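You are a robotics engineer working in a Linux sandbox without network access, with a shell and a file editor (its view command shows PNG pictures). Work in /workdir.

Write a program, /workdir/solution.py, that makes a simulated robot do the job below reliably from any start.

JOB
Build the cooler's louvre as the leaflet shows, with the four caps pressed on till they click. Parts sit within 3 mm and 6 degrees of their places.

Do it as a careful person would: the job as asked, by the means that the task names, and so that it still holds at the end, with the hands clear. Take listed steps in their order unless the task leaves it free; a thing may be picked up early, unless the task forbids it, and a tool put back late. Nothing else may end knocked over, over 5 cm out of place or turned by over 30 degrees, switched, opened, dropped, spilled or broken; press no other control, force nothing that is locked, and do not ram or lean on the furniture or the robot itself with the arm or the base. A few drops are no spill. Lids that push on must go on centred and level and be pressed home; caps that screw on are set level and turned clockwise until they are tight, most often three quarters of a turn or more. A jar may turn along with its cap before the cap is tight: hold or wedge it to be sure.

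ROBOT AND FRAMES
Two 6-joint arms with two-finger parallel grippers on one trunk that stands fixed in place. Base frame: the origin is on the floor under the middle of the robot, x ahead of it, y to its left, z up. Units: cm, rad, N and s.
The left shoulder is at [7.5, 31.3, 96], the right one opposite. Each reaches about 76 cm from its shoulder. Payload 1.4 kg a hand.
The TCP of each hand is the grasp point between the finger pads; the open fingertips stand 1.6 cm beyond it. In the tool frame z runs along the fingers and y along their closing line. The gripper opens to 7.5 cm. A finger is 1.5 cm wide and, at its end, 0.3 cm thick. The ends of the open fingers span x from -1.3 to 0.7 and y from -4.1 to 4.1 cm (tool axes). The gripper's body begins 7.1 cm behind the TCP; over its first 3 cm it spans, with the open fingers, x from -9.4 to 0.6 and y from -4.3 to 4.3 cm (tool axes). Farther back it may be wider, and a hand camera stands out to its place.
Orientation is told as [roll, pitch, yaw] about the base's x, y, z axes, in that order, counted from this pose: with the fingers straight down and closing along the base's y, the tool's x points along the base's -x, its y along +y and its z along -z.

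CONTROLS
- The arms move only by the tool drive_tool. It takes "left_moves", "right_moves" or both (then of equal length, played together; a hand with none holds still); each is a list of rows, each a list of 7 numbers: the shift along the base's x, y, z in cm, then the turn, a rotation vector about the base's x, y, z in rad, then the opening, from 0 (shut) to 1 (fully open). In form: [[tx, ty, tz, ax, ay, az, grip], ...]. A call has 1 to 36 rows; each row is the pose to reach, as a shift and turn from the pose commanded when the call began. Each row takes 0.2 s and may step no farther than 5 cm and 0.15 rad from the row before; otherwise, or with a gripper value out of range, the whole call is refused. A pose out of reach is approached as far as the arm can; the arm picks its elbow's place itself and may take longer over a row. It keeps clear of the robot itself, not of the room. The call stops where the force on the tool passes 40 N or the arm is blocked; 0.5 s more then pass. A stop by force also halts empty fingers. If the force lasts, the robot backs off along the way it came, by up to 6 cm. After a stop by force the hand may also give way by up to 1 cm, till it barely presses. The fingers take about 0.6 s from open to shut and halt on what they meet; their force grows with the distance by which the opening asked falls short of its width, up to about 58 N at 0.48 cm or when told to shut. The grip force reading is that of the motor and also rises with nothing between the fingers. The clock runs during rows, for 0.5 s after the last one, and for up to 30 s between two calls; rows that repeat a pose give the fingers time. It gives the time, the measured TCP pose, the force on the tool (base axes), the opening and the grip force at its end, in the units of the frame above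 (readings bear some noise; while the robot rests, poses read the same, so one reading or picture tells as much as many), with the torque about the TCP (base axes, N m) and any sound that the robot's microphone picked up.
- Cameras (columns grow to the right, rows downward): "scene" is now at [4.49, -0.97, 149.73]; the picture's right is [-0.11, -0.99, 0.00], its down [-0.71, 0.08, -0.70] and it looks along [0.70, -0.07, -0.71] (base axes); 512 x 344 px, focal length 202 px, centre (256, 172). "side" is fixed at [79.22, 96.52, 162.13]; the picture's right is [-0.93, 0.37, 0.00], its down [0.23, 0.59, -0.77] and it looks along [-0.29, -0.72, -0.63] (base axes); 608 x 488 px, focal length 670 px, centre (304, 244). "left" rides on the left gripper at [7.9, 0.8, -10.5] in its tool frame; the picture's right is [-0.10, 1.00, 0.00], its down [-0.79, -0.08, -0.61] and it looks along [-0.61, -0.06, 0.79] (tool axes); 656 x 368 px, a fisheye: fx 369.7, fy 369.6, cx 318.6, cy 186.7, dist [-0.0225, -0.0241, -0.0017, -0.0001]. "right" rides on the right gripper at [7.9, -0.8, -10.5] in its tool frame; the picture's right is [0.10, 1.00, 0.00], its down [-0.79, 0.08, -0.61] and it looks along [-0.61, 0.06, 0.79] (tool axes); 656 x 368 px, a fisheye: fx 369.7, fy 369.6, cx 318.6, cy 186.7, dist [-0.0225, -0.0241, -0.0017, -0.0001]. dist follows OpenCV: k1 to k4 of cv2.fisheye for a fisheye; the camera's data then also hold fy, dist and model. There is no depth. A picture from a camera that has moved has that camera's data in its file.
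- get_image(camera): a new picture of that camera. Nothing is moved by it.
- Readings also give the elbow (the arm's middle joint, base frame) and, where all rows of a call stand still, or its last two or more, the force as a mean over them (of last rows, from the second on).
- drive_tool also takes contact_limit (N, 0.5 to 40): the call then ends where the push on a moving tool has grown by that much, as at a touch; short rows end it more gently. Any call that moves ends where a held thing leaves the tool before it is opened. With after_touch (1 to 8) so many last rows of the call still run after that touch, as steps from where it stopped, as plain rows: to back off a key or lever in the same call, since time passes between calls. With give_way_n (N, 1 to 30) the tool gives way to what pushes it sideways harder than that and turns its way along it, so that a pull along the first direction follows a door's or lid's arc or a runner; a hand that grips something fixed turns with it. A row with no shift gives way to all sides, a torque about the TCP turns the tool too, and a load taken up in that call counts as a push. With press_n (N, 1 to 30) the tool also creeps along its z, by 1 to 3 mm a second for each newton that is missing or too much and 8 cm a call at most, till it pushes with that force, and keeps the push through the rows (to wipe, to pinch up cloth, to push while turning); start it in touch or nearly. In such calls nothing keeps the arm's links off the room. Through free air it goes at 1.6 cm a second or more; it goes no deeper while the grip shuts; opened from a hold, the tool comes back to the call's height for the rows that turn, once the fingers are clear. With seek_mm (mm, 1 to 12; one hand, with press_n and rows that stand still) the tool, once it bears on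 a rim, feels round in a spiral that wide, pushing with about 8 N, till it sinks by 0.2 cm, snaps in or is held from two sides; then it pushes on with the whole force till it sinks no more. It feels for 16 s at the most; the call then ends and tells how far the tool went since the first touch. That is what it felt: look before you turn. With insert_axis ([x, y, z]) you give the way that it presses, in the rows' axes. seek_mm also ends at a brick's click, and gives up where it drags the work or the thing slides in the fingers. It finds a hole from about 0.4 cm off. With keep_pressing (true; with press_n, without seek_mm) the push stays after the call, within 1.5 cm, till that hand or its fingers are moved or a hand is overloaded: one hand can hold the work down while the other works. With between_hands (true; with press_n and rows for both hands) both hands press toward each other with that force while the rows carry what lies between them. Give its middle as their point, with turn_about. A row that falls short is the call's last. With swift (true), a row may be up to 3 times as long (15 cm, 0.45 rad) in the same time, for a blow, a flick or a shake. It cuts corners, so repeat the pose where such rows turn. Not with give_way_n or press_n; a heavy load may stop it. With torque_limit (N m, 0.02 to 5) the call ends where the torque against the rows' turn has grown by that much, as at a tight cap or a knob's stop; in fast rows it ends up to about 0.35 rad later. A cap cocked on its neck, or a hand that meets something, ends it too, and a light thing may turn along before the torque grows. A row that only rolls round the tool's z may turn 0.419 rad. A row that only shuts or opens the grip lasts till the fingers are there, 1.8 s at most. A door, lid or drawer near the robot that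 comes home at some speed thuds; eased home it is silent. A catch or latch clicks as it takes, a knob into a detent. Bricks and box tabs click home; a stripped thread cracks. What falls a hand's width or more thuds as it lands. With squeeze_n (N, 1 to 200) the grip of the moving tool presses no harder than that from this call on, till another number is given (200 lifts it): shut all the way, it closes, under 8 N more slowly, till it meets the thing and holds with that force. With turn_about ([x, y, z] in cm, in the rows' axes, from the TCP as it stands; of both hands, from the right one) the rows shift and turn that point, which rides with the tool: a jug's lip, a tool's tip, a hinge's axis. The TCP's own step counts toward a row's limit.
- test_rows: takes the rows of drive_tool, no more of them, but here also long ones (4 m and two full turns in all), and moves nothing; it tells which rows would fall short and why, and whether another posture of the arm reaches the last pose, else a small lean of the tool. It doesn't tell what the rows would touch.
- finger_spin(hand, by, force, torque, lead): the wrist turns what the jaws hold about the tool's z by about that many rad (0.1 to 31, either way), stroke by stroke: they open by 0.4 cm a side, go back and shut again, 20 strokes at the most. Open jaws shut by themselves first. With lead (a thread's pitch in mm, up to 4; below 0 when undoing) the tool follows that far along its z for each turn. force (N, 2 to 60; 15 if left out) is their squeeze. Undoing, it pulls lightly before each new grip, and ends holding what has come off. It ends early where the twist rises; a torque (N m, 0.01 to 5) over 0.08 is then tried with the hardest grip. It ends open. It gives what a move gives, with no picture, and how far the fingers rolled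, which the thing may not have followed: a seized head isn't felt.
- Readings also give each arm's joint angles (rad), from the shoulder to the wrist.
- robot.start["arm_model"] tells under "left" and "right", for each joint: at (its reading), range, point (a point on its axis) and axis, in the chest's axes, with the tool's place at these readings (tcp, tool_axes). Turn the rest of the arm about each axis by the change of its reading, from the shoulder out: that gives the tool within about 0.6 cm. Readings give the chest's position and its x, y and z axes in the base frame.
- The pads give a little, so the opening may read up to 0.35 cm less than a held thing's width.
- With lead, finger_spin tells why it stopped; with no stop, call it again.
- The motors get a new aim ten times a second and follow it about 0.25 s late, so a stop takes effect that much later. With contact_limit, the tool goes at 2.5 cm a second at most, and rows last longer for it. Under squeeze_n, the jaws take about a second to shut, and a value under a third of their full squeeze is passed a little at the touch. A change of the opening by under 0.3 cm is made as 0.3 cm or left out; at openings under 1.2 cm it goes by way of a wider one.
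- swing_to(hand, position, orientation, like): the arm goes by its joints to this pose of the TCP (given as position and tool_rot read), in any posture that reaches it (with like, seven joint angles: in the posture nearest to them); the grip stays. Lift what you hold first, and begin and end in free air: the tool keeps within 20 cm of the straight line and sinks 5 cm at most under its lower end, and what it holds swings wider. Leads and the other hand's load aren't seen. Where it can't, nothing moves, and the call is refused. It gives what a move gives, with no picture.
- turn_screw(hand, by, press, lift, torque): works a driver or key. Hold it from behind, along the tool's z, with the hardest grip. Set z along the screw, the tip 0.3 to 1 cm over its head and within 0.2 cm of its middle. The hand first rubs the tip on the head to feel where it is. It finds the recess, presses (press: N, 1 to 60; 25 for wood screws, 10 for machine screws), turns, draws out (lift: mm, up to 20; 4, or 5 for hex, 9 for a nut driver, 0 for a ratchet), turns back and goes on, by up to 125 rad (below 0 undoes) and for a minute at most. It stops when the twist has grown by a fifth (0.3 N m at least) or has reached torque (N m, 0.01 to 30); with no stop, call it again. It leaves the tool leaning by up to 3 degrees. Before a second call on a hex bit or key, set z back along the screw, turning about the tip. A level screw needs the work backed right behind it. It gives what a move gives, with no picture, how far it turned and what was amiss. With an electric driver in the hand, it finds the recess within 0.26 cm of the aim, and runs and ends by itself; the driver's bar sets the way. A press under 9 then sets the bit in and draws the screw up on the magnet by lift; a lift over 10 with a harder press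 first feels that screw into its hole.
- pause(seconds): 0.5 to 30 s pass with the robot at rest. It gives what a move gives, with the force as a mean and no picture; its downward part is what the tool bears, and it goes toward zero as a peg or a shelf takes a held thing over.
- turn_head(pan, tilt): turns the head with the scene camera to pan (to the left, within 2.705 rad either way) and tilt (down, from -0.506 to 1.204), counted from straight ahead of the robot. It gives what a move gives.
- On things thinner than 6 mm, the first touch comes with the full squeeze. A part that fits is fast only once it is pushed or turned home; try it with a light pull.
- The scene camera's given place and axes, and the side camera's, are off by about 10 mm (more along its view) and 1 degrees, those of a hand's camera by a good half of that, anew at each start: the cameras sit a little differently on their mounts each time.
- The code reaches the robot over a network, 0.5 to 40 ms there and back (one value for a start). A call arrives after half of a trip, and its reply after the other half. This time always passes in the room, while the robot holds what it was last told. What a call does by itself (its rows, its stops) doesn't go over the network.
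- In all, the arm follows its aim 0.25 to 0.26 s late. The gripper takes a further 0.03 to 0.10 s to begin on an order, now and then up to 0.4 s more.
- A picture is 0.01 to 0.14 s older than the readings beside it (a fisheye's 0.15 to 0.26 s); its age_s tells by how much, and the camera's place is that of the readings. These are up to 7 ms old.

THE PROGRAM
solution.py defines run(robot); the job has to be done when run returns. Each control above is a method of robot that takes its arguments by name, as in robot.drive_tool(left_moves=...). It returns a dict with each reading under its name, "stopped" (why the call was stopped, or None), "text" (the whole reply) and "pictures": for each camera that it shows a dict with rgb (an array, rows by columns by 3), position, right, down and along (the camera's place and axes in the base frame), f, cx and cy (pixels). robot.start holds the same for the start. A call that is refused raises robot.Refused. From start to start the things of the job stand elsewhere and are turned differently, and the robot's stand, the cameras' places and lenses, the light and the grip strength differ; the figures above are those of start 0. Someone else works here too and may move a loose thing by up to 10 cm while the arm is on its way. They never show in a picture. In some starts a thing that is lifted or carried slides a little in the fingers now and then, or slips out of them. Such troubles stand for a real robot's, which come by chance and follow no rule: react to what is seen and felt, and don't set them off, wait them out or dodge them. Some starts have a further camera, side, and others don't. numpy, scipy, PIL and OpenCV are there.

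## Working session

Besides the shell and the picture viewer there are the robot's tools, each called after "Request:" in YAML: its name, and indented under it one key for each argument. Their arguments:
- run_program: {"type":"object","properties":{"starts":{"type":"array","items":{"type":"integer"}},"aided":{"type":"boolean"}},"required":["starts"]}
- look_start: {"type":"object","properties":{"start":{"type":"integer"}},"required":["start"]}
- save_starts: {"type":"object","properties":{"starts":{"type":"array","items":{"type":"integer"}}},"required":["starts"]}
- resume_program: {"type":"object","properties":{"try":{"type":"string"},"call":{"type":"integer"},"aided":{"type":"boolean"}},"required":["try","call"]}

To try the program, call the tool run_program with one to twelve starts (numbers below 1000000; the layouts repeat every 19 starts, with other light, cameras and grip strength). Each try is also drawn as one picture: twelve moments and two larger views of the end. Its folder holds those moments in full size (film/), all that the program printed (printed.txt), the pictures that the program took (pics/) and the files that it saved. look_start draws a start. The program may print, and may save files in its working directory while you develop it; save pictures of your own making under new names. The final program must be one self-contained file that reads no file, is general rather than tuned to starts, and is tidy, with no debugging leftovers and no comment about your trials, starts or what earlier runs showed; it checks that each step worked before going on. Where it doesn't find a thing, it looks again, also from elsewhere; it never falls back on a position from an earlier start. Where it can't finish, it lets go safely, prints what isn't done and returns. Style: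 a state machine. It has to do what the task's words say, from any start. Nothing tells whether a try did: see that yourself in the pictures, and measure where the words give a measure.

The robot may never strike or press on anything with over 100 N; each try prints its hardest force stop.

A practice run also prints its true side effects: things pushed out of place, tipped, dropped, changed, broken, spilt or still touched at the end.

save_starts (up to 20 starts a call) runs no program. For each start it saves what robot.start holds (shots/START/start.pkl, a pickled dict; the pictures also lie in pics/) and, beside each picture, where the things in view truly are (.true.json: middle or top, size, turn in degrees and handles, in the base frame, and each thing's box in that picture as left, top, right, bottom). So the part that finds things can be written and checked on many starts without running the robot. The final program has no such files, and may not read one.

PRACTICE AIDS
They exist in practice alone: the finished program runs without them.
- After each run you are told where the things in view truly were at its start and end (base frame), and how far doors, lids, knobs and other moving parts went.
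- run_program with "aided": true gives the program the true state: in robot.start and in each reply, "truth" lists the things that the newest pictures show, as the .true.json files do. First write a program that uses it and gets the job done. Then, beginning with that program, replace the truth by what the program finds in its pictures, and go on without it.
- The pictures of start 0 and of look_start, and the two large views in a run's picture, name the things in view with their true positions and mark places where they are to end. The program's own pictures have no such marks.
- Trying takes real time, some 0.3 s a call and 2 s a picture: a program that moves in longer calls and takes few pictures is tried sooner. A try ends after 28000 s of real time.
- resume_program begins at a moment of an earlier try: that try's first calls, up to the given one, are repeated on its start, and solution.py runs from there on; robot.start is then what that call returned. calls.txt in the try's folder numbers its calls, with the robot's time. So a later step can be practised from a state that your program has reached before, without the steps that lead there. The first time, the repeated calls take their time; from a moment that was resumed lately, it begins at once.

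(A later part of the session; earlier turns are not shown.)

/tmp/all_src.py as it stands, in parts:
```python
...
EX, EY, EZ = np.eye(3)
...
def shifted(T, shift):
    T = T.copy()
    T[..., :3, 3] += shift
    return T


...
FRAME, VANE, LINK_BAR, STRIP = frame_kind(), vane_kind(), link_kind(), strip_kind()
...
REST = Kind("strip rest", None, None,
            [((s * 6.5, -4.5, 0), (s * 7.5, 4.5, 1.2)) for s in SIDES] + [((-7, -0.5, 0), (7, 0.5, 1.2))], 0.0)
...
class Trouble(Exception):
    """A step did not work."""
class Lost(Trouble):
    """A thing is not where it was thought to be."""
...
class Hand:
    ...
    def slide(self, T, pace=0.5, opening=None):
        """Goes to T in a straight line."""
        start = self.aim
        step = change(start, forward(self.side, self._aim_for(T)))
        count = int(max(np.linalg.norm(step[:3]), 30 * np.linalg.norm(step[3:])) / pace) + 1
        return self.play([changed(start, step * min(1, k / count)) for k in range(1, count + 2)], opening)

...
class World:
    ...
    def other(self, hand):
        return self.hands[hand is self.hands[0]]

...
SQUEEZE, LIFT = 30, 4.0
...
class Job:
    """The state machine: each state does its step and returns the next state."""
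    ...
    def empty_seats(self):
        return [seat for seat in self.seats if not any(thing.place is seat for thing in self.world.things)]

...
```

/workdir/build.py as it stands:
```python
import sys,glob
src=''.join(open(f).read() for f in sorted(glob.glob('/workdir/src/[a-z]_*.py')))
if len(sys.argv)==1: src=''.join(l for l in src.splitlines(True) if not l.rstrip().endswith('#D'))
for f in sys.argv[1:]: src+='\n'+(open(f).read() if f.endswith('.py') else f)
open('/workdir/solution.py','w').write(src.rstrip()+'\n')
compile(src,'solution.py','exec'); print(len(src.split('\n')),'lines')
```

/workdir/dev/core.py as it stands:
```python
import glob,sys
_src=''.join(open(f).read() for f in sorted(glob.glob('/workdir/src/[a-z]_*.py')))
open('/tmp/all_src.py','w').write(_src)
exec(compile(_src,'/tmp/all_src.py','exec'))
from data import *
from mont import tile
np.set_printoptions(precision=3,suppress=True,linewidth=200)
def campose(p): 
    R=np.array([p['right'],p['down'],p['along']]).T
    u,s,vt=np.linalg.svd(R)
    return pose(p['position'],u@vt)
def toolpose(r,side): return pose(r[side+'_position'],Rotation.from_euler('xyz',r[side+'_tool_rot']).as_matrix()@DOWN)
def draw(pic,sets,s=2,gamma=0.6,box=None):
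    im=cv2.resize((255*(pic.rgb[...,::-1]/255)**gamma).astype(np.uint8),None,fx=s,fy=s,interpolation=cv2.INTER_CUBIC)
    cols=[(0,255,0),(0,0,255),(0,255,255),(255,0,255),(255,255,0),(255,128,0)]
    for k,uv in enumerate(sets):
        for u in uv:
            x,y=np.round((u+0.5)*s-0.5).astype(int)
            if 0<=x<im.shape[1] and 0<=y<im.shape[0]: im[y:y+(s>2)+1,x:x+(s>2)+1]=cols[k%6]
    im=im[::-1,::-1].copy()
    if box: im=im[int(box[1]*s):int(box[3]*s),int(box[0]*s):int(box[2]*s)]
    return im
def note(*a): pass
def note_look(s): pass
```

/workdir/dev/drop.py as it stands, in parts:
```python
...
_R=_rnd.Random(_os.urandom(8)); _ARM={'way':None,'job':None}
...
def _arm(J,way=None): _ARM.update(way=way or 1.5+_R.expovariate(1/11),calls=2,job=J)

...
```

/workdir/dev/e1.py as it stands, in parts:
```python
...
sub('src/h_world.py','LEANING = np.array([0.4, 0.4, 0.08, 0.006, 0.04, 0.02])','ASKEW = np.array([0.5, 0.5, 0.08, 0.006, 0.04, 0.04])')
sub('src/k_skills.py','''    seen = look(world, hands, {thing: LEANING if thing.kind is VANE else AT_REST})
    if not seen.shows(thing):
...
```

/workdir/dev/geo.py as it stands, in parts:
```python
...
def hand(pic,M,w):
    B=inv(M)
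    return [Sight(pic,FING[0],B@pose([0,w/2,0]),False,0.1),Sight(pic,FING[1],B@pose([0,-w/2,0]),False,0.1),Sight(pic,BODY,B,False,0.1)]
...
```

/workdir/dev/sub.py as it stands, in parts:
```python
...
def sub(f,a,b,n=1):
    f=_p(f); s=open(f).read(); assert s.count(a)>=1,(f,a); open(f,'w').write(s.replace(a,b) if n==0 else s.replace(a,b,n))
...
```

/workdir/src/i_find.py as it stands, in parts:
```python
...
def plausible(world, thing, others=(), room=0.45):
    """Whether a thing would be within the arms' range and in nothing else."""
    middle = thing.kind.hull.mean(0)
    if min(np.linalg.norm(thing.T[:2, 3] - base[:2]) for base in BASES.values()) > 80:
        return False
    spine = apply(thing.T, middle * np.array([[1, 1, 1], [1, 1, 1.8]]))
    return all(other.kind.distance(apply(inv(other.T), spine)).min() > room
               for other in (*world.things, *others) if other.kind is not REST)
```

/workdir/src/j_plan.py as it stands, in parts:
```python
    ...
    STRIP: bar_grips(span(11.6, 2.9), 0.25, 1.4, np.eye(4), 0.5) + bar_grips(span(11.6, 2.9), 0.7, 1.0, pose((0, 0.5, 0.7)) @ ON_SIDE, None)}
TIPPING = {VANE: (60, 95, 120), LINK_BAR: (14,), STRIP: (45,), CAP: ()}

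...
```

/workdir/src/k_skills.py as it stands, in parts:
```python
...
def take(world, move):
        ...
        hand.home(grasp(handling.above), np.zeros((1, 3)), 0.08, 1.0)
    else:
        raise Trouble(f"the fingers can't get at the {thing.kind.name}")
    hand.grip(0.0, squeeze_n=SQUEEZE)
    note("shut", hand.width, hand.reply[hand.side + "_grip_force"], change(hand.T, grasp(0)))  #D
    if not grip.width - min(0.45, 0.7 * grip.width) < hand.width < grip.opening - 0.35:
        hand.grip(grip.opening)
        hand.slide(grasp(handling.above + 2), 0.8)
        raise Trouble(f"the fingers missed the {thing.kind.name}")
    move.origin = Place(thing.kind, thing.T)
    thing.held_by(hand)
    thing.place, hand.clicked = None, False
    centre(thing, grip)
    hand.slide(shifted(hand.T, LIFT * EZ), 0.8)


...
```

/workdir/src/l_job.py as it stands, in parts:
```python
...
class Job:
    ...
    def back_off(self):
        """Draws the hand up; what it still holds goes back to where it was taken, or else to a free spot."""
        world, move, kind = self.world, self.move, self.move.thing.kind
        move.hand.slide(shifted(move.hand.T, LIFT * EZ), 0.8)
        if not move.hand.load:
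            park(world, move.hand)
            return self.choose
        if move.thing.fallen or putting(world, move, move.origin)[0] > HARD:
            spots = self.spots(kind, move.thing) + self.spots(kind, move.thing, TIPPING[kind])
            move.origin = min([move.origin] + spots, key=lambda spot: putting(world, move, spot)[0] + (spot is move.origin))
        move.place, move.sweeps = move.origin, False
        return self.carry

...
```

```bash
cd /workdir/dev; cat sub.py; cat drop.py; cat drops_kl.py; cat drops_data.py; cat t61.py; ls ../runs | tail -20
```

```text
def _p(f): return '/workdir/'+f if '/' in f else f'/workdir/src/{f}.py'
def sub(f,a,b,n=1):
    f=_p(f); s=open(f).read(); assert s.count(a)>=1,(f,a); open(f,'w').write(s.replace(a,b) if n==0 else s.replace(a,b,n))
def cut(f,a,b,new):
    """replaces from a up to (not including) b"""
    f=_p(f); s=open(f).read(); i=s.index(a); j=s.index(b,i+1) if b else len(s); open(f,'w').write(s[:i]+new+s[j:])
# ======== development: lets things fall
import random as _rnd
_R=_rnd.Random(_os.urandom(8)); _ARM={'way':None,'job':None}
_play=Hand.play
def _dropping(self,rows,openings=None,**o):
    if _ARM['way'] is not None and self.load and openings is None:
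        P=np.array([self.aim[:3,3]]+[T[:3,3] for T in rows]); d=np.cumsum(np.linalg.norm(np.diff(P,axis=0),axis=1))
        _ARM['calls']-=1
        if d[-1]>=_ARM['way'] or _ARM['calls']<=0:
            k=min(int(np.searchsorted(d,_ARM['way'])),len(rows)-1); _ARM['way']=None
            if k==len(rows)-1 and len(rows)>12: k=_R.randrange(2,len(rows)-6)
            part=list(rows[:k+3])
            while len(part)<k+3: part.append(part[-1])
            _play(self,part,[0.0]*k+[self.width+0.7]*3); self.aim=self.aim; _play(self,[self.aim]*2,self.width+0.3); _play(self,[self.aim]*2,0.0)
            note('DROP',self.load.kind.name,self.load.T[:3,3],self.width); print('drop',self.load.kind.name,len(_LOG)-1,'height %.0f'%(self.load.T[2,3]-_ARM['job'].world.table))
            if self.width<0.1: raise Lost(self.load,'slipped out of the fingers')
            return True
        _ARM['way']-=d[-1]
    return _play(self,rows,openings,**o)
Hand.play=_dropping
def _arm(J,way=None): _ARM.update(way=way or 1.5+_R.expovariate(1/11),calls=2,job=J)

_print=print
def print(*a):
    if not str(a[0]).startswith(('A step','drop')): _print(*a)
_done=[]; _H={}
_tk,_bo,_fin,_sv=Job.take,Job.back_off,Job.finish,Job.survey
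def _take(J):
    s=J.empty_seats()[0]
    if s not in _done and J.move.place is s: _done.append(s); _arm(J,3+_R.expovariate(1/11))
    return _tk(J)
def _back_off(J):
    if J.seats[0].kind is LINK_BAR: J.seats[0].T=_H['home']
    return _bo(J)
def _finish(J):
    e=J.empty_seats(); W=J.world
    if e and e[0].kind is LINK_BAR: J.seats.remove(e[0]); J.troubles=0; W.things+=[Thing(LINK_BAR,pose((0,0,0)))]*missing(W,LINK_BAR); J.searches=len(W.lost); return J.choose
    return _fin(J)
def _survey(J):
    r=_sv(J); J.seats=[s for s in J.seats if s.kind in (LINK_BAR,STRIP)]; _H['home']=J.world.all(LINK_BAR)[0].T
    return r
def _fetching(J,p): return None
for _n,_f in (('take',_take),('back_off',_back_off),('finish',_finish),('survey',_survey),('fetching',_fetching)):
    _f.__name__=_n; setattr(Job,_n,_f)
def _run(robot):
    J=Job(robot); J.survey(); W=J.world
    for kinds in ([VANE,CAP,STRIP,VANE],[LINK_BAR,VANE,CAP,STRIP]):
      for kind in kinds:
        seat=_R.choice([s for s in J.seats if s.kind is kind])
        m=cheapest(Planner(W,[]).direct(t,seat) for t in _R.sample(W.all(kind),min(3,len(W.all(kind)))))
        if not m or m.cost>7: m=cheapest(Planner(W,[]).direct(t,s) for t in W.all(kind) for s in J.seats if s.kind is kind)
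        if not m or m.cost>7: continue
        J.move=m; note('MOVE',kind.name,m.hand.side,m.cost,'lean',m.grip.lean,m.thing.T[:2,3]); _arm(J)
        try:
            take(W,m); J.carry(); print('not dropped'); return
        except Lost as e:
            W.forget(m.thing); J.back_off()
        except Trouble as e:
            print(' ',e); J.back_off()
      J.move=None; b=_io.BytesIO(); _P(b).dump(J); _JOBS[len(_LOG)-1,'choose']=b.getvalue(); print('tour',len(_LOG)-1)
      for views in rounds(W): pass
      robot.get_image(camera='scene')
"""the choices at moments of runs:  run:call ..."""
from dry import *
import core
def tell(m): return m and f"{m.thing.kind.name} {m.hand.side} cost {m.cost:.1f} lean {m.grip.lean} at {m.grip.T[:3,3].round(1)} fingers {((m.thing.T@m.taken@m.grip.T)[:3,2]).round(2)} to {m.place.T[:3,3].round(0)} z {m.place.T[:3,2].round(1)} {m.place.seat}"
for a in sys.argv[1:]:
    run,n=a.split(':'); J=job_at(run.replace('_','_start'),int(n))
    if any(t.fallen for t in J.world.all(LINK_BAR)) and int(n)<70: J.seats=[s for s in seats(J.world) if s.kind is LINK_BAR]
    for k in range(4):
        t0=time.time(); J.choose(); m=J.move; print(a,tell(m),'%.0fs'%(time.time()-t0),flush=True)
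        if not m or m.place.seat: break
        m.thing.T=m.place.settled.T; m.thing.fallen=abs(m.thing.T[2,2])<.9
034_start9
035_start10
035_start11
035_start12
035_start13
035_start14
035_start15
035_start16
035_start7
036_start11
036_start12
036_start13
036_start14
036_start15
036_start16
036_start3
036_start7
sol_015.py
sol_016.py
sol_018.py
```

```bash
cd /workdir/dev; cat rec.py; cat nn.sh; cat brief.py; cat stats.py
```

```text
# ======== development harness
import pickle as _pk, time as _time, traceback as _tb, os as _os
np.set_printoptions(precision=2, suppress=True, linewidth=200)
_LOG = []; _NOTES = []; _SNAPS = {}
def note(*a):
    _NOTES.append(f'[{len(_LOG)-1}] '+' '.join(f'{x:.2f}' if isinstance(x,(float,np.floating)) else str(x) for x in a))
def _lq(seen,v):
    q=[seen.seen(t,[v]) for t in seen.landmarks[1:]]; n=sum(c for a,c in q)
    return f'{sum(a*c for a,c in q)/max(n,1):.2f}/{n}'
def note_look(seen):
    F=seen.world.frame; W=seen.world
    _SNAPS[len(_LOG)-1]=dict(hands=[dict(mount=h.mount,residual=h.residual,joints=h.joints,width=h.width,lag=h.lag) for h in W.hands],model=W.hands[0].model.x.copy(),
        things=[(t.kind.name,t._T,t.hand and t.hand.side,t.grip,t in W.things,t.seated) for t in seen.shown+[t for t in W.things if t not in seen.shown]],
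        loose=[(seen.shown.index(t),seen.sigma.reshape(-1,6)[len(seen.views)+k]) for k,t in enumerate(seen.loose)],views=[v.hand.side for v in seen.views],x=seen.x)
    note('  look',*[f"{v.hand.side[0]}:F{seen.seen(F,[v])[0]:.2f}/{seen.seen(F,[v])[1]} L{_lq(seen,v)}"+''.join(f" t{seen.seen(t,[v])[0]:.2f}/{seen.seen(t,[v])[1]}" for t in seen.loose) for v in seen.views],*[f'c{seen.colour(t):.2f}' for t in seen.loose],'x',seen.x.reshape(-1,6)[:,:3].ravel())
    ims=[]
    for v in seen.views:
        im=cv2.resize((255*(v.picture.rgb[...,::-1]/255)**.7).astype(np.uint8),None,fx=2,fy=2,interpolation=cv2.INTER_CUBIC)
        for x in seen.fit.sights:
            if x.used and x.picture is v.picture:
                for u in x.pixels(x.outline(seen.fit.sights,900)[0]):
                    a,b=np.round(u*2+.5).astype(int); im[b:b+1,a:a+2]=(0,255,0) if x.key[1] is F else (0,0,255)
        ims.append(im[::-1,::-1])
    cv2.imwrite(f'look{len(_LOG)-1:04d}.jpg',np.vstack(ims),[cv2.IMWRITE_JPEG_QUALITY,85])
def _strip(r): return {k: (v if k != 'pictures' else {c: {a: b for a, b in p.items() if a != 'rgb'} for c, p in v.items()}) for k, v in r.items()}
class _Rec:
    def __init__(s, robot):
        s._r, s.start, s.Refused = robot, robot.start, robot.Refused
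        _LOG.append(('start', {}, _strip(robot.start)))
    def __getattr__(s, name):
        def f(**kw):
            try: r = getattr(s._r, name)(**kw)
            except s.Refused as e:
                _LOG.append((name, kw, {'refused': str(e)})); raise
            _LOG.append((name, kw, _strip(r)))
            for k in r:
                if 'sound' in k and r[k]: note('SOUND',r[k])
            return r
        return f
_run = run
def run(robot):
    t0=_time.process_time()
    try: _run(_Rec(robot))
    except Exception: print(_tb.format_exc()[-700:]); note(_tb.format_exc())
    finally:
        note('cpu',_time.process_time()-t0)
        _pk.dump((_KEPT,_JOBS),open('jobs.pkl','wb')); _pk.dump(_LOG, open('log.pkl', 'wb')); _pk.dump(_SNAPS, open('snaps.pkl', 'wb')); open('notes.txt','w').write('\n'.join(_NOTES)+'\n')
# the job's state at each choice
import io as _io
_KEPT=[]; _JOBS={}
class _P(_pk.Pickler):
    def persistent_id(s,o):
        if isinstance(o,Kind): return ('kind',o.name)
        if isinstance(o,_Rec): return ('robot',)
        if isinstance(o,View): return ('view',o.hand.side)
        if isinstance(o,dict) and 'text' in o: return ('reply',)
        if isinstance(o,Bench):
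            if not any(o.__dict__ is k for k in _KEPT): _KEPT.append(o.__dict__)
            return ('bench',len(_KEPT)-1)
        if isinstance(o,Grip): return next((('grip',k.name,h.grips.index(o)) for k,h in HANDLING.items() if o in h.grips),None)
        if isinstance(o,type) and o.__name__ in globals() and o.__module__==Job.__module__: return ('class',o.__name__)
def _keeping(name):
    old=getattr(Job,name)
    def f(self):
        b=_io.BytesIO(); _P(b).dump(self); _JOBS[len(_LOG)-1,name]=b.getvalue()
        try: return old(self)
        finally:
            if name=='report': _pk.dump((_KEPT,_JOBS),open('jobs.pkl','wb'))
    f.__name__=name; setattr(Job,name,f)
for _n in ('choose','sweep','carry','report'): _keeping(_n)
#!/bin/bash
# nn.sh run from to [pattern]
awk -F'[][]' -v a=$2 -v b=$3 '$2>=a && $2<=b' /workdir/runs/$1/notes.txt | grep -E "${4:-.}" | sed 's/  */ /g' | cut -c1-${5:-150}
"""one line per run: per move  kind hand tries"""
import sys,re,glob
for d in sorted(sum((glob.glob(f'/workdir/runs/{a}*') for a in sys.argv[1:]),[])):
    try: N=open(d+'/notes.txt').read().split('\n')
    except Exception: print(d[-12:],'no notes'); continue
    out=''; last=''
    for l in N:
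        m=re.match(r'\[(\d+)\] +(.*)',l)
        if not m: continue
        n,t=m.groups()
        if t.startswith('MOVE'):
            w=t.split(); lean=w[w.index('lean')+1]
            out+=' '+w[1][0]+('R' if ' right ' in t else 'L')+('' if lean=='0' else lean)+('' if t.endswith('True') else '>')
        elif t.startswith('HELD UP'): out+='^'
        elif t.startswith('IN '): out+='.'
        elif t.startswith('press'): last=t.split()[1]
        elif t.startswith('NO CLICK'): out+='?'
        elif t.startswith('STATE release') and last: out+=last; last=''
        elif t.startswith('TROUBLE'): out+=f'!{n}'
        elif t.startswith('NOT SHOWN'): out+=f'~{n}'
        elif t.startswith('STOP'): out+='S' if not out.endswith('SSS') else ''
        elif t.startswith('route short'): out+='r'
    print(d.split('/')[-1],'L%d'%(int(d.split('start')[1])%19),out,'|',n)
import sys,re,glob,collections
import numpy as np
R=collections.defaultdict(list)
for d in sorted(sum((glob.glob(f'/workdir/runs/{a}*') for a in sys.argv[1:]),[])):
    if d.endswith('022_start100'): continue
    try: N=open(d+'/notes.txt').read().split('\n')
    except Exception: continue
    cur=None
    for l in N:
        m=re.match(r'\[(\d+)\] +(.*)',l)
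        if not m: continue
        n,t=m.groups()
        if t.startswith('MOVE'):
            w=t.split(); i=w.index('lean'); cur=None
            if t.endswith('True'):
                cur=[0,0,0,0]; R[(w[1],min(int(float(w[i-1])*2)/2,6) if w[1]!='keeper' else abs(float(w[i+1])))].append(cur)
        elif cur is not None:
            if t.startswith('line'): cur[0]+=1
            if t.startswith('HELD'): cur[1]+=1
            if t.startswith('home'): cur[2]+=int(t.split()[1])
            if t.startswith('TROUBLE'): cur[3]+=1
for k in sorted(R): a=np.array(R[k]); print(k,len(a),'lines/held/homes/trouble',a.mean(0).round(2),'max',a.max(0))
```

```bash
cd /workdir/dev; cat > /tmp/e.py <<'EOF'
from sub import *
sub('j_plan','STRIP: (45,)','STRIP: (30,)')
sub('k_skills','''        raise Trouble(f"the fingers missed the {thing.kind.name}")
''','''        if thing.misses and thing.kind in (STRIP, LINK_BAR):
            raise Lost(thing, "does not lie as it seemed to")
        raise Trouble(f"the fingers missed the {thing.kind.name}")
''')
sub('l_job','''        move.hand.slide(shifted(move.hand.T, LIFT * EZ), 0.8)
        if not move.hand.load:''','''        if not move.hand.parked:
            move.hand.slide(shifted(move.hand.T, LIFT * EZ), 0.8)
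        if not move.hand.load:''')
EOF
python3 - < /tmp/e.py; grep -n "plausible" ../src/*.py | cut -c1-220
```

```text
../src/i_find.py:246:    return (seen.seen(thing)[0] - 0.8 * canted ** 2) * (seen.shows(thing) and plausible(world, thing, room=0.1)), thing
../src/i_find.py:254:        if any(np.linalg.norm(guess - T) < 0.8 for T in tried) or not plausible(world, thing):
../src/i_find.py:273:        kept += [thing] * plausible(world, thing, kept)
../src/i_find.py:277:def plausible(world, thing, others=(), room=0.45):
../src/k_skills.py:82:        if quality > 0.6 and len(visited) < 3 and len(found) < count and plausible(world, thing, visited, 0.1):
```

```bash
cd /workdir/dev; cat > /tmp/e.py <<'EOF'
from sub import *
sub('i_find','''within the arms' range and in nothing else."""''','''within the arms' range and in nothing else; a fallen one may lean on other sorts."""''')
sub('i_find','''for other in (*world.things, *others) if other.kind is not REST)''','''for other in (*world.things, *others) if other.kind is thing.kind or not (thing.fallen or other.kind is REST))''')
EOF
python3 - < /tmp/e.py; cd ..; python3 build.py dev/rec.py; cd dev; cat par.sh; cat dry.py | head -40; timeout 550 ./par.sh t61.py "035_12:90" "036_16:232" 10
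```

```text
2591 lines
#!/bin/bash
# par.sh script "args1" "args2"
export OMP_NUM_THREADS=1 OPENBLAS_NUM_THREADS=1
python3 $1 $2 > /tmp/a.txt 2>&1 & sleep 1; python3 $1 $3 > /tmp/b.txt 2>&1; wait; tail -q -n ${4:-15} /tmp/a.txt /tmp/b.txt
"""the world after a run's survey, by replay (cached in /workdir/keep)"""
from off import *
import os,time
KINDS=(FRAME,VANE,LINK_BAR,STRIP,CAP,STAND,REST,LOUVRE)
class P(pickle.Pickler):
    def persistent_id(s,o): return o.name if isinstance(o,Kind) else None
class U(pickle.Unpickler):
    def persistent_load(s,n): return {k.name:k for k in KINDS}[n]
class Replay:
    class Refused(Exception): pass
    def __init__(s,run): s.L=calls(f'/workdir/runs/{run}'); s.start=s.L[0][2]; s.n=0
    def call(s,**kw): s.n+=1; return s.L[s.n][2]
    drive_tool=get_image=call
def surveyed(run):
    J=Job(Replay(run)); J.survey(); W=J.world
    for h in W.hands: h.robot=h.reply=None; h.first_view.picture._responses={}; h.first_view.picture._likeness={}
    with open(f"/workdir/keep/L{int(run.split('start')[1])%19}.pkl",'wb') as f: P(f).dump(W)
    return W
def layout(k): return U(open(f'/workdir/keep/L{k}.pkl','rb')).load()
def job(W):
    J=Job.__new__(Job); J.world=W; J.shunned=[]; J.seats=seats(W); J.move=None; J.troubles=J.strokes=J.searches=0; return J
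def job_at(run,n=10**9,name='choose'):
    import io,core
    kept,jobs=pickle.load(open(f'/workdir/runs/{run}/jobs.pkl','rb')); K={k.name:k for k in KINDS}
    class V(pickle.Unpickler):
        def persistent_load(s,p):
            if p[0]=='kind': return K[p[1]]
            if p[0]=='grip': return HANDLING[K[p[1]]].grips[p[2]]
            if p[0]=='class': return getattr(core,p[1])
            if p[0]=='bench': b=Bench.__new__(Bench); b.__dict__.update(kept[p[1]]); return b
    J=V(io.BytesIO(jobs[max(k for k in jobs if k[1]==name and k[0]<=n)])).load()
    for h,g in zip(J.world.hands,layout(0).hands): h.first_view=g.first_view
    return J
def old_job(run,n):
    W,V,_=snapshot(run,n); R=Job(Replay(run)); R.survey(); W.bench=R.world.bench; J=job(W); J.seats=R.seats
    for t in W.things:
        if t.seated: t.place=min((s for s in J.seats if s.kind is t.kind),key=lambda s:np.linalg.norm((s.T-t.T)[:3,3]))
    return J
if __name__=='__main__':
  for a in sys.argv[1:]:
035_12:90 keeper strip right cost 2.6 lean 0 at [0.  1.6 0.5] fingers [ 0.01 -0.   -1.  ] to [ 51. -36.  76.] z [ 0.5 -0.1  0.9] False 55s
035_12:90 cap right cost 3.0 lean 0 at [-0.6  0.   2.3] fingers [ 0.57  0.05 -0.82] to [41.  0. 74.] z [0. 0. 1.] False 15s
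035_12:90 keeper strip right cost 4.8 lean -35 at [-0.2  0.6  1.3] fingers [ 0.59  0.05 -0.81] to [64. -0. 79.] z [0. 0. 1.] True 8s
036_16:232 keeper strip left cost 2.4 lean 0 at [-0.3  1.7  0.5] fingers [ 0.01 -0.34 -0.94] to [43. -4. 76.] z [ 0.5 -0.   0.9] False 62s
036_16:232 keeper strip right cost 4.8 lean -35 at [-0.3  0.6  1.3] fingers [ 0.54  0.34 -0.77] to [64. -4. 79.] z [0. 0. 1.] True 2s
```

```bash
cd /workdir; cat > dev/drops_full.py <<'EOF'
_H={}
_tk,_sv=Job.take,Job.survey
def _take(J):
    s=J.empty_seats()[0]
    if s in _H['s'] and J.move.place is s: _H['s'].remove(s); _arm(J,2+_R.expovariate(1/11))
    return _tk(J)
def _survey(J):
    r=_sv(J); _H['s']=[_R.choice([s for s in J.seats if s.kind is k]) for k in (VANE,STRIP)]
    return r
for _n,_f in (('take',_take),('survey',_survey)):
    _f.__name__=_n; setattr(Job,_n,_f)
EOF
python3 build.py dev/rec.py dev/drop.py dev/drops_full.py; grep -l "left the tool" runs/0[23]*/notes.txt | grep -E "02[0-9]_|03[01]_" | while read f; do echo $f $(grep -B200 -m1 "left the tool" $f | grep MOVE | tail -1 | cut -c1-50); done
```

```text
2629 lines
runs/021_start89/notes.txt [18] MOVE keeper strip right 7.98 lean 0 tilt -30.
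runs/022_start96/notes.txt [135] MOVE cap left 2.94 lean 0 tilt 51.00 [66.53
runs/025_start140/notes.txt [431] MOVE keeper strip right 4.72 lean 35 tilt -0
runs/025_start89/notes.txt [157] MOVE vane left 0.96 lean 0 tilt 35.00 [55.71
runs/026_start89/notes.txt [18] MOVE link bar right 0.84 lean 0 [ 43.5 -38.1
runs/028_start163/notes.txt [424] MOVE keeper strip right 5.50 lean 35 tilt -8
runs/029_start183/notes.txt [293] MOVE keeper strip right 4.76 lean -35 tilt 8
runs/031_start178/notes.txt [32] MOVE keeper strip right 5.86 lean 0 tilt -0.0
```

Request:
run_program:
  starts: [178,163,190,191,192,193,194,195]

```text
start 178: the program ran to its end; ended at 1824 s after 797 calls; force stops 0; side effects: none; picture: runs/037_start178/film.png
truly, at the start (base frame, cm): vane middle [56.7, 39.5, 77.3], turned -98.0 degrees; vane middle [56.3, 36.7, 77.3], turned -98.0 degrees; vane middle [56.0, 34.0, 77.3], turned -98.0 degrees; vane middle [55.6, 31.2, 77.3], turned -98.0 degrees; vane middle [55.2, 28.4, 77.3], turned -98.0 degrees; vane middle [54.8, 25.7, 77.3], turned -98.0 degrees; vane middle [54.4, 22.9, 77.3], turned -98.0 degrees; vane middle [54.0, 20.1, 77.3], turned -98.0 degrees; link bar middle [41.2, -32.6, 77.1], turned -97.0 degrees; keeper strip middle [49.8, -36.6, 76.7], turned -71.0 degrees; keeper strip middle [54.9, -34.8, 76.7], turned -71.0 degrees; press cap middle [68.9, -35.4, 75.8], turned -121.0 degrees; press cap middle [61.3, -51.8, 75.8], turned 52.0 degrees; press cap middle [78.4, -43.4, 75.8], turned -166.0 degrees; strip rest middle [52.3, -35.7, 75.6], turned -71.0 degrees
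truly, at the end (base frame, cm): vane middle [57.7, 7.0, 78.0], turned -92.0 degrees; vane middle [57.6, 4.2, 78.0], turned -92.0 degrees; vane middle [57.5, 1.4, 78.0], turned -92.0 degrees; vane middle [57.4, -1.4, 78.0], turned -92.0 degrees; vane middle [57.3, -4.2, 78.0], turned -92.0 degrees; vane middle [57.1, -9.8, 78.0], turned -92.0 degrees; vane middle [57.0, -12.6, 78.0], turned -92.0 degrees; vane middle [57.2, -7.0, 78.0], turned -92.0 degrees; link bar middle [57.4, -2.8, 79.4], turned -92.0 degrees; keeper strip middle [64.8, -3.0, 80.1], turned -92.0 degrees; keeper strip middle [49.8, -2.6, 80.1], turned 88.0 degrees; press cap middle [65.2, 9.2, 81.4], turned -56.0 degrees; press cap middle [49.5, -14.7, 81.4], turned 154.0 degrees; press cap middle [50.3, 9.7, 81.4], turned 121.0 degrees; press cap middle [64.5, -15.2, 81.4], turned -147.0 degrees; strip rest middle [52.3, -35.7, 75.6], turned -71.0 degrees
The louvre is built.

start 163: the program ran to its end; ended at 1822 s after 778 calls; force stops 0; side effects: none; picture: runs/037_start163/film.png
truly, at the start (base frame, cm): vane middle [50.5, 43.1, 76.0], turned -84.0 degrees; vane middle [50.8, 40.3, 76.0], turned -84.0 degrees; vane middle [51.1, 37.6, 76.0], turned -84.0 degrees; vane middle [51.4, 34.8, 76.0], turned -84.0 degrees; vane middle [51.7, 32.0, 76.0], turned -84.0 degrees; vane middle [52.0, 29.2, 76.0], turned -84.0 degrees; vane middle [52.3, 26.4, 76.0], turned -84.0 degrees; vane middle [52.6, 23.6, 76.0], turned -84.0 degrees; link bar middle [46.2, -25.8, 75.8], turned 99.0 degrees; keeper strip middle [56.2, -34.1, 75.4], turned -85.0 degrees; keeper strip middle [61.6, -33.6, 75.4], turned -85.0 degrees; press cap middle [42.7, 3.4, 74.5], turned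 2.0 degrees; press cap middle [62.5, -15.7, 74.5], turned -48.0 degrees; press cap middle [69.8, -31.1, 74.5], turned -112.0 degrees; press cap middle [72.4, -5.1, 74.5], turned -78.0 degrees; strip rest middle [58.9, -33.9, 74.3], turned -85.0 degrees
truly, at the end (base frame, cm): vane middle [55.3, 8.6, 76.8], turned -84.0 degrees; vane middle [56.1, 0.3, 76.8], turned -84.0 degrees; vane middle [56.7, -5.3, 76.8], turned -84.0 degrees; vane middle [57.0, -8.1, 76.8], turned -84.0 degrees; vane middle [56.4, -2.5, 76.8], turned -84.0 degrees; vane middle [55.9, 3.1, 76.8], turned -84.0 degrees; vane middle [55.6, 5.8, 76.8], turned -84.0 degrees; vane middle [55.0, 11.4, 76.8], turned -84.0 degrees; link bar middle [56.0, 1.6, 78.2], turned 96.0 degrees; keeper strip middle [48.5, 0.9, 78.8], turned -84.0 degrees; keeper strip middle [63.4, 2.3, 78.8], turned -84.0 degrees; press cap middle [62.3, 14.6, 80.1], turned 29.0 degrees; press cap middle [47.3, 13.1, 80.1], turned -24.0 degrees; press cap middle [64.7, -9.7, 80.1], turned -100.0 degrees; press cap middle [49.8, -11.2, 80.1], turned -81.0 degrees; vane stand middle [51.5, 33.4, 74.4], turned -83.0 degrees
The louvre is built.

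start 190: the program ran to its end; ended at 1921 s after 809 calls; force stops 0; side effects: none; picture: runs/037_start190/film.png
truly, at the start (base frame, cm): vane middle [46.5, 36.9, 76.0], turned -62.0 degrees; vane middle [47.8, 34.4, 76.0], turned -62.0 degrees; vane middle [49.1, 31.9, 76.0], turned -62.0 degrees; vane middle [50.4, 29.5, 76.0], turned -62.0 degrees; vane middle [51.7, 27.0, 76.0], turned -62.0 degrees; vane middle [53.0, 24.5, 76.0], turned -62.0 degrees; vane middle [54.3, 22.0, 76.0], turned -62.0 degrees; vane middle [55.6, 19.6, 76.0], turned -62.0 degrees; link bar middle [40.4, -37.5, 75.8], turned 104.0 degrees; keeper strip middle [53.1, -31.7, 75.4], turned -98.0 degrees; keeper strip middle [58.5, -32.5, 75.4], turned -98.0 degrees; press cap middle [72.0, -31.8, 74.5], turned -5.0 degrees; press cap middle [44.6, -13.7, 74.5], turned -159.0 degrees; press cap middle [67.7, -20.5, 74.5], turned 95.0 degrees; press cap middle [64.1, -18.9, 74.5], turned 177.0 degrees; strip rest middle [55.8, -32.1, 74.3], turned -98.0 degrees
truly, at the end (base frame, cm): vane middle [55.8, -12.1, 76.8], turned -92.0 degrees; vane middle [55.9, -9.2, 76.8], turned -92.0 degrees; vane middle [56.0, -6.4, 76.8], turned -92.0 degrees; vane middle [56.1, -3.6, 76.8], turned -92.0 degrees; vane middle [56.2, -0.8, 76.8], turned -92.0 degrees; vane middle [56.3, 1.9, 76.8], turned -92.0 degrees; vane middle [56.4, 4.7, 76.8], turned -92.0 degrees; vane middle [56.5, 7.5, 76.8], turned -92.0 degrees; link bar middle [56.1, -2.2, 78.2], turned 88.0 degrees; keeper strip middle [63.6, -2.5, 78.8], turned -92.0 degrees; keeper strip middle [48.6, -1.9, 78.8], turned 88.0 degrees; press cap middle [48.3, -14.2, 80.1], turned 10.0 degrees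; press cap middle [64.2, 9.7, 80.1], turned -168.0 degrees; press cap middle [63.3, -14.7, 80.1], turned 96.0 degrees; press cap middle [49.2, 10.2, 80.1], turned -144.0 degrees; vane stand middle [50.6, 28.9, 74.4], turned -62.0 degrees
The louvre is built.

start 191: the program ran to its end; ended at 2481 s after 1011 calls; force stops 0; side effects: louvre strip on the floor; picture: runs/037_start191/film.png
truly, at the start (base frame, cm): vane middle [45.8, 55.8, 76.9], turned -88.0 degrees; vane middle [45.9, 53.0, 76.9], turned -88.0 degrees; vane middle [46.0, 50.2, 76.9], turned -88.0 degrees; vane middle [46.1, 47.4, 76.9], turned -88.0 degrees; vane middle [46.2, 44.6, 76.9], turned -88.0 degrees; vane middle [46.3, 41.8, 76.9], turned -88.0 degrees; vane middle [46.4, 39.0, 76.9], turned -88.0 degrees; vane middle [46.5, 36.2, 76.9], turned -88.0 degrees; link bar middle [44.0, -16.2, 76.7], turned -107.0 degrees; keeper strip middle [56.6, -23.9, 76.3], turned -76.0 degrees; keeper strip middle [61.9, -22.6, 76.3], turned -76.0 degrees; press cap middle [37.3, -19.5, 75.4], turned -93.0 degrees; press cap middle [74.3, -11.1, 75.4], turned -155.0 degrees; press cap middle [69.4, -29.4, 75.4], turned -170.0 degrees; vane stand middle [46.2, 46.0, 75.4], turned -88.0 degrees; strip rest middle [59.2, -23.2, 75.2], turned -76.0 degrees
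truly, at the end (base frame, cm): vane middle [51.4, 21.3, 77.7], turned -85.0 degrees; vane middle [51.7, 18.5, 77.7], turned -85.0 degrees; vane middle [51.9, 15.7, 77.7], turned -85.0 degrees; vane middle [52.2, 12.9, 77.7], turned -85.0 degrees; vane middle [52.4, 10.2, 77.7], turned -85.0 degrees; vane middle [52.7, 7.3, 77.7], turned -85.0 degrees; vane middle [52.9, 4.6, 77.7], turned -85.0 degrees; vane middle [53.2, 1.8, 77.7], turned -85.0 degrees; link bar middle [52.3, 11.5, 79.1], turned -85.0 degrees; keeper strip middle [46.6, -22.2, 75.1], turned 87.0 degrees; keeper strip middle [18.7, -51.9, 1.1], turned -72.0 degrees; press cap middle [37.3, -19.5, 75.4], turned -93.0 degrees; press cap middle [70.1, -12.8, 75.4], turned -140.0 degrees; press cap middle [69.4, -29.4, 75.4], turned -170.0 degrees; press cap middle [65.2, -4.0, 75.4], turned 78.0 degrees; vane stand middle [46.1, 45.4, 75.4], turned -87.0 degrees
Not done: 2 x keeper strip, 4 x cap

start 192: the program ran to its end; ended at 5602 s after 2096 calls; force stops 2, the hardest at 59 N; side effects: none; picture: runs/037_start192/film.png
truly, at the start (base frame, cm): vane middle [55.1, 33.2, 75.7], turned -82.0 degrees; vane middle [55.5, 30.4, 75.7], turned -82.0 degrees; vane middle [55.9, 27.7, 75.7], turned -82.0 degrees; vane middle [56.3, 24.9, 75.7], turned -82.0 degrees; vane middle [56.7, 22.1, 75.7], turned -82.0 degrees; vane middle [57.1, 19.3, 75.7], turned -82.0 degrees; vane middle [57.5, 16.6, 75.7], turned -82.0 degrees; vane middle [57.9, 13.8, 75.7], turned -82.0 degrees; link bar middle [44.1, -29.8, 75.5], turned -96.0 degrees; keeper strip middle [54.7, -40.9, 75.1], turned -90.0 degrees; keeper strip middle [60.1, -40.9, 75.1], turned -90.0 degrees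; press cap middle [74.1, -23.7, 74.2], turned -151.0 degrees; press cap middle [52.2, -21.7, 74.2], turned -174.0 degrees; press cap middle [49.4, -31.0, 74.2], turned -56.0 degrees; strip rest middle [57.4, -40.9, 74.0], turned -90.0 degrees; vane stand middle [56.5, 23.5, 74.1], turned -82.0 degrees
truly, at the end (base frame, cm): vane middle [55.8, -15.4, 76.5], turned -94.0 degrees; vane middle [56.1, -12.7, 76.5], turned -94.0 degrees; vane middle [56.3, -9.9, 76.5], turned -94.0 degrees; vane middle [56.6, -7.1, 76.5], turned -94.0 degrees; vane middle [56.7, -4.3, 76.5], turned -94.0 degrees; vane middle [56.9, -1.5, 76.5], turned -94.0 degrees; vane middle [57.1, 1.3, 76.5], turned -94.0 degrees; vane middle [57.4, 4.1, 76.5], turned -94.0 degrees; link bar middle [56.6, -5.6, 77.9], turned -94.0 degrees; keeper strip middle [64.1, -6.2, 78.5], turned -95.0 degrees; keeper strip middle [49.2, -5.0, 78.5], turned 86.0 degrees; press cap middle [65.1, 5.9, 79.8], turned -95.0 degrees; press cap middle [63.2, -18.4, 79.8], turned 108.0 degrees; press cap middle [50.1, 7.1, 79.8], turned -15.0 degrees; press cap middle [44.2, 8.4, 74.2], turned -48.0 degrees; strip rest middle [57.4, -40.9, 74.0], turned -90.0 degrees
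Not done: 1 x cap

start 193: the program ran to its end; ended at 2083 s after 945 calls; force stops 0; side effects: none; picture: runs/037_start193/film.png
truly, at the start (base frame, cm): vane middle [58.4, 26.7, 76.4], turned -127.0 degrees; vane middle [56.8, 24.4, 76.4], turned -127.0 degrees; vane middle [55.1, 22.2, 76.4], turned -127.0 degrees; vane middle [53.4, 19.9, 76.4], turned -127.0 degrees; vane middle [51.8, 17.7, 76.4], turned -127.0 degrees; vane middle [50.1, 15.4, 76.4], turned -127.0 degrees; vane middle [48.4, 13.2, 76.4], turned -127.0 degrees; vane middle [46.8, 10.9, 76.4], turned -127.0 degrees; link bar middle [40.6, -56.8, 76.2], turned 70.0 degrees; keeper strip middle [51.1, -47.7, 75.8], turned -104.0 degrees; keeper strip middle [56.3, -49.0, 75.8], turned -104.0 degrees; press cap middle [45.7, -36.4, 74.9], turned -20.0 degrees; press cap middle [40.4, -13.2, 74.9], turned 58.0 degrees; press cap middle [36.2, -43.5, 74.9], turned -163.0 degrees; press cap middle [64.0, -39.2, 74.9], turned 88.0 degrees; strip rest middle [53.7, -48.4, 74.7], turned -104.0 degrees
truly, at the end (base frame, cm): vane middle [56.1, -6.7, 77.1], turned -97.0 degrees; vane middle [55.8, -9.5, 77.1], turned -97.0 degrees; vane middle [55.5, -12.2, 77.1], turned -97.0 degrees; vane middle [55.1, -15.0, 77.1], turned -97.0 degrees; vane middle [54.8, -17.8, 77.1], turned -97.0 degrees; vane middle [54.4, -20.6, 77.1], turned -97.0 degrees; vane middle [54.1, -23.4, 77.1], turned -97.0 degrees; vane middle [53.7, -26.1, 77.1], turned -97.0 degrees; link bar middle [55.0, -16.3, 78.5], turned 83.0 degrees; keeper strip middle [47.6, -15.6, 79.2], turned 83.0 degrees; keeper strip middle [62.4, -17.4, 79.2], turned -97.0 degrees; press cap middle [61.0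, -29.4, 80.5], turned -12.0 degrees; press cap middle [46.1, -27.6, 80.5], turned 21.0 degrees; press cap middle [49.0, -3.4, 80.5], turned -121.0 degrees; press cap middle [63.9, -5.2, 80.5], turned 112.0 degrees; strip rest middle [53.7, -48.4, 74.7], turned -104.0 degrees
The louvre is built.

start 194: the program ran to its end; ended at 7141 s after 2583 calls; force stops 0; side effects: none; picture: runs/037_start194/film.png
truly, at the start (base frame, cm): vane middle [54.0, 42.9, 76.4], turned -96.0 degrees; vane middle [53.7, 40.1, 76.4], turned -96.0 degrees; vane middle [53.4, 37.3, 76.4], turned -96.0 degrees; vane middle [53.1, 34.5, 76.4], turned -96.0 degrees; vane middle [52.8, 31.8, 76.4], turned -96.0 degrees; vane middle [52.5, 29.0, 76.4], turned -96.0 degrees; vane middle [52.2, 26.2, 76.4], turned -96.0 degrees; vane middle [51.9, 23.4, 76.4], turned -96.0 degrees; link bar middle [38.7, -22.0, 76.2], turned 67.0 degrees; keeper strip middle [47.8, -30.6, 75.8], turned -86.0 degrees; keeper strip middle [53.2, -30.1, 75.8], turned -86.0 degrees; press cap middle [66.8, 0.2, 74.9], turned 141.0 degrees; press cap middle [54.7, -13.1, 74.9], turned 155.0 degrees; press cap middle [37.7, -8.9, 74.9], turned 115.0 degrees; press cap middle [62.6, -30.5, 74.9], turned 71.0 degrees; strip rest middle [50.5, -30.4, 74.7], turned -86.0 degrees
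truly, at the end (base frame, cm): vane middle [54.1, 13.6, 77.2], turned -93.0 degrees; vane middle [54.0, 10.8, 77.2], turned -93.0 degrees; vane middle [53.8, 8.0, 77.2], turned -93.0 degrees; vane middle [53.7, 5.2, 77.2], turned -93.0 degrees; vane middle [53.6, 2.4, 77.2], turned -93.0 degrees; vane middle [53.4, -0.4, 77.2], turned -93.0 degrees; vane middle [53.3, -3.2, 77.2], turned -93.0 degrees; vane middle [53.1, -6.0, 77.2], turned -93.0 degrees; link bar middle [53.7, 3.9, 78.6], turned 87.0 degrees; keeper strip middle [46.2, 4.2, 79.2], turned 87.0 degrees; keeper strip middle [61.1, 3.4, 79.2], turned -93.0 degrees; press cap middle [61.7, 15.6, 80.5], turned 145.0 degrees; press cap middle [60.5, -8.8, 80.5], turned 87.0 degrees; press cap middle [46.7, 16.3, 80.5], turned 152.0 degrees; press cap middle [39.8, 18.3, 74.9], turned 161.0 degrees; strip rest middle [50.5, -30.3, 74.7], turned -86.0 degrees
Not done: 1 x cap

start 195: the program ran to its end; ended at 1342 s after 567 calls; force stops 0; side effects: none; picture: runs/037_start195/film.png
truly, at the start (base frame, cm): vane middle [27.6, 31.3, 75.4], turned -47.0 degrees; vane middle [29.6, 29.2, 75.4], turned -47.0 degrees; vane middle [31.5, 27.2, 75.4], turned -47.0 degrees; vane middle [33.4, 25.2, 75.4], turned -47.0 degrees; vane middle [35.3, 23.1, 75.4], turned -47.0 degrees; vane middle [37.3, 21.1, 75.4], turned -47.0 degrees; vane middle [39.2, 19.1, 75.4], turned -47.0 degrees; vane middle [41.1, 17.0, 75.4], turned -47.0 degrees; link bar middle [58.7, -40.0, 75.2], turned -47.0 degrees; keeper strip middle [64.9, -30.7, 74.8], turned -47.0 degrees; keeper strip middle [68.8, -27.0, 74.8], turned -47.0 degrees; press cap middle [60.2, -47.8, 73.9], turned 130.0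 degrees; press cap middle [53.2, -40.5, 73.9], turned 78.0 degrees; press cap middle [39.9, -27.1, 73.9], turned -2.0 degrees; vane stand middle [34.4, 24.1, 73.8], turned -47.0 degrees; louvre frame middle [46.0, -6.3, 76.7], turned -51.0 degrees
truly, at the end (base frame, cm): vane middle [39.6, 1.3, 76.2], turned -51.0 degrees; vane middle [41.4, -0.9, 76.2], turned -51.0 degrees; vane middle [43.2, -3.0, 76.2], turned -51.0 degrees; vane middle [44.9, -5.2, 76.2], turned -51.0 degrees; vane middle [46.7, -7.4, 76.2], turned -51.0 degrees; vane middle [48.5, -9.5, 76.2], turned -51.0 degrees; vane middle [50.3, -11.7, 76.2], turned -51.0 degrees; vane middle [52.0, -13.9, 76.2], turned -51.0 degrees; link bar middle [45.8, -6.2, 77.6], turned -51.0 degrees; keeper strip middle [51.6, -1.5, 78.2], turned -51.0 degrees; keeper strip middle [40.0, -11.0, 78.2], turned -51.0 degrees; press cap middle [59.4, -11.0, 79.5], turned 168.0 degrees; press cap middle [44.0, 7.9, 79.5], turned -115.0 degrees; press cap middle [47.8, -20.4, 79.5], turned 116.0 degrees; press cap middle [32.4, -1.5, 79.5], turned 36.0 degrees; vane stand middle [34.4, 24.1, 73.8], turned -46.0 degrees
The louvre is built.
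```

```bash
cd /workdir/dev; python3 brief.py 037; for s in 191 192 194; do echo == $s; grep -E "TROUBLE|DROP|left the tool" ../runs/037_start$s/notes.txt | cut -c1-110 | head -24; done
```

```text
037_start163 L11  kR>. vL. vR. vL. vL!176 vL. vL. vL. vL. vL. vL. lR. kR35!398 kR35. kR-24>. kR!489 kR!510 kL. cL^.20 cR!649 cR!657 cR.5 cR.15 cR.25 | 778
037_start178 L7  kR>. vL. vR. vL. vL. vL!257 vL. vL.. vL. vL. vL^. lR. kR35!491 kR>. kR35. kR. cR.20 cR>. cL.20 cR..20 cR.20 | 797
037_start190 L0  kR-35>. vL. vR. vL. vL!185 vL. vR. vL. vL. vL. vL. vL. lR. kR35!479 kR24>. kR-35!550 kR35. kR. cL.20 cR^.20 cR.5 cR.15 | 809
037_start191 L1  kR>. vL. vL^. vL. vL. vL. vL. vL!283 vL!313 vL!321 vL. vL. vL. lL. kR-35^^^!544 kR-35!567 kR-35!575 kR>. kL35!636 kL35!672 kR-35!677 kR-35!685 kR>. kL35!798 kR>. kL35!843 kL35!876 kL35!892 kR>. kL35!978 kL35!1009 | 1011
037_start192 L2  cR>. vL. vR. cR>. vL. vL. vL. vL!212 vL. vL. vL. vL. lR. kR-35!383 kR-35. kR24>. kR!472 kR^. cLS!541 cL.25 cL.S?40!668 cL~705~710.^^^^^^^^^!828. cL^^^^^^^^^^!1025^ cR.20 cR.15 cL^^^^^^^^^^!1251. cL^^^^^^^^^^!1388. cL.S?!1457.40 cL!1576 cR!1592 cL!1600 cR^^^^^^^^^.S?!1814.40 cR^^^^^^^^^^!1941. cR^^^^^^^^^^!2077. | 2096
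037_start193 L3  vL. vR!88 vR. vL. vR. vL. vR. vL. vR. vL^^^^^^^^^^!429^^^^^^^^^^!506 vL. vR. vL. vL. vL^. lR. kR-35. kR!755 kR. cR.20 cR.20 cR.20 cR.15 | 945
037_start194 L4  cL>. vL!57 vL. vL. vL. vL. vL. vL. vL. vL. lR. kR-35^. kR!387 kRS!418 kR. cL.20 cL.25 cRS!570 cR^^^^^^^^^^!720. cR.5 cR^^^^^^^^^^!906. cR^^^^^^^^^^!1094. cL.S?!1177.40 cR^^^^^^^^^^!1373. cL^^^^^^^^^^!1601. cR^^^^^^^^^^!1771. cR^^^^^^^^^^!1934. cL^^^^^^^^^^!2155. cL^^^^^^^^^^!2366. cL.S?!2457^40 cL!2580 | 2583
037_start195 L5  vR. vR!57 vR. vR. vR. vR. vL. vL. vL. lR. kR35. cR>. kR35!387 kR35. cL^20 cR.15 cR.5 cR.25 | 567
== 191
[283] DROP vane [50.52 38.84 82.49] 0.00
[283] TROUBLE the vane slipped out of the fingers
[313] TROUBLE the fingers missed the vane
[321] TROUBLE the vane is not where it was
[544] TROUBLE the keeper strip slipped out of the fingers
[567] TROUBLE the keeper strip does not show under the hand
[575] TROUBLE the keeper strip is not where it was
[636] TROUBLE the fingers missed the keeper strip
[672] TROUBLE the fingers can't get at the keeper strip
[677] TROUBLE the keeper strip does not show under the hand
[685] TROUBLE the keeper strip is not where it was
[798] TROUBLE the fingers can't get at the keeper strip
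[843] TROUBLE the keeper strip does not lie as it seemed to
[876] TROUBLE the fingers missed the keeper strip
[892] TROUBLE the keeper strip does not lie as it seemed to
[978] TROUBLE the fingers can't get at the keeper strip
[1009] TROUBLE the fingers can't get at the keeper strip
== 192
[212] DROP vane [57.94 18.15 87.27] 0.00
[212] TROUBLE the vane slipped out of the fingers
[383] DROP keeper strip [ 66.92 -30.8   84.71] 0.00
[383] TROUBLE the keeper strip slipped out of the fingers
[472] TROUBLE the fingers missed the keeper strip
[541] STOP left stopped in row 3 (left hand): the held thing left the tool; the commanded pose is now the meas
[541] TROUBLE the cap slipped out of the fingers
[668] TROUBLE the cap is not where it was put
[828] TROUBLE the cap does not go in
[1025] TROUBLE the cap does not go in
[1251] TROUBLE the cap does not go in
[1388] TROUBLE the cap does not go in
[1457] TROUBLE the cap did not click home
[1576] TROUBLE the fingers can't get at the cap
[1592] TROUBLE the fingers missed the cap
[1600] TROUBLE the cap is not where it was
[1814] TROUBLE the cap did not click home
[1941] TROUBLE the cap does not go in
[2077] TROUBLE the cap does not go in
== 194
[57] DROP vane [53.88 10.31 86.51] 0.00
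[57] TROUBLE the vane slipped out of the fingers
[387] DROP keeper strip [ 44.16 -31.94  80.12] 0.00
[387] TROUBLE the keeper strip slipped out of the fingers
[418] STOP right stopped in row 5 (right hand): the held thing left the tool; the commanded pose is now the me
[418] TROUBLE the keeper strip slipped out of the fingers
[570] STOP right stopped in row 5 (right hand): the held thing left the tool; the commanded pose is now the me
[570] TROUBLE the cap slipped out of the fingers
[720] TROUBLE the cap does not go in
[906] TROUBLE the cap does not go in
[1094] TROUBLE the cap does not go in
[1177] TROUBLE the cap did not click home
[1373] TROUBLE the cap does not go in
[1601] TROUBLE the cap does not go in
[1771] TROUBLE the cap does not go in
[1934] TROUBLE the cap does not go in
[2155] TROUBLE the cap does not go in
[2366] TROUBLE the cap does not go in
[2457] TROUBLE the cap did not click home
[2580] TROUBLE the fingers can't get at the cap
```

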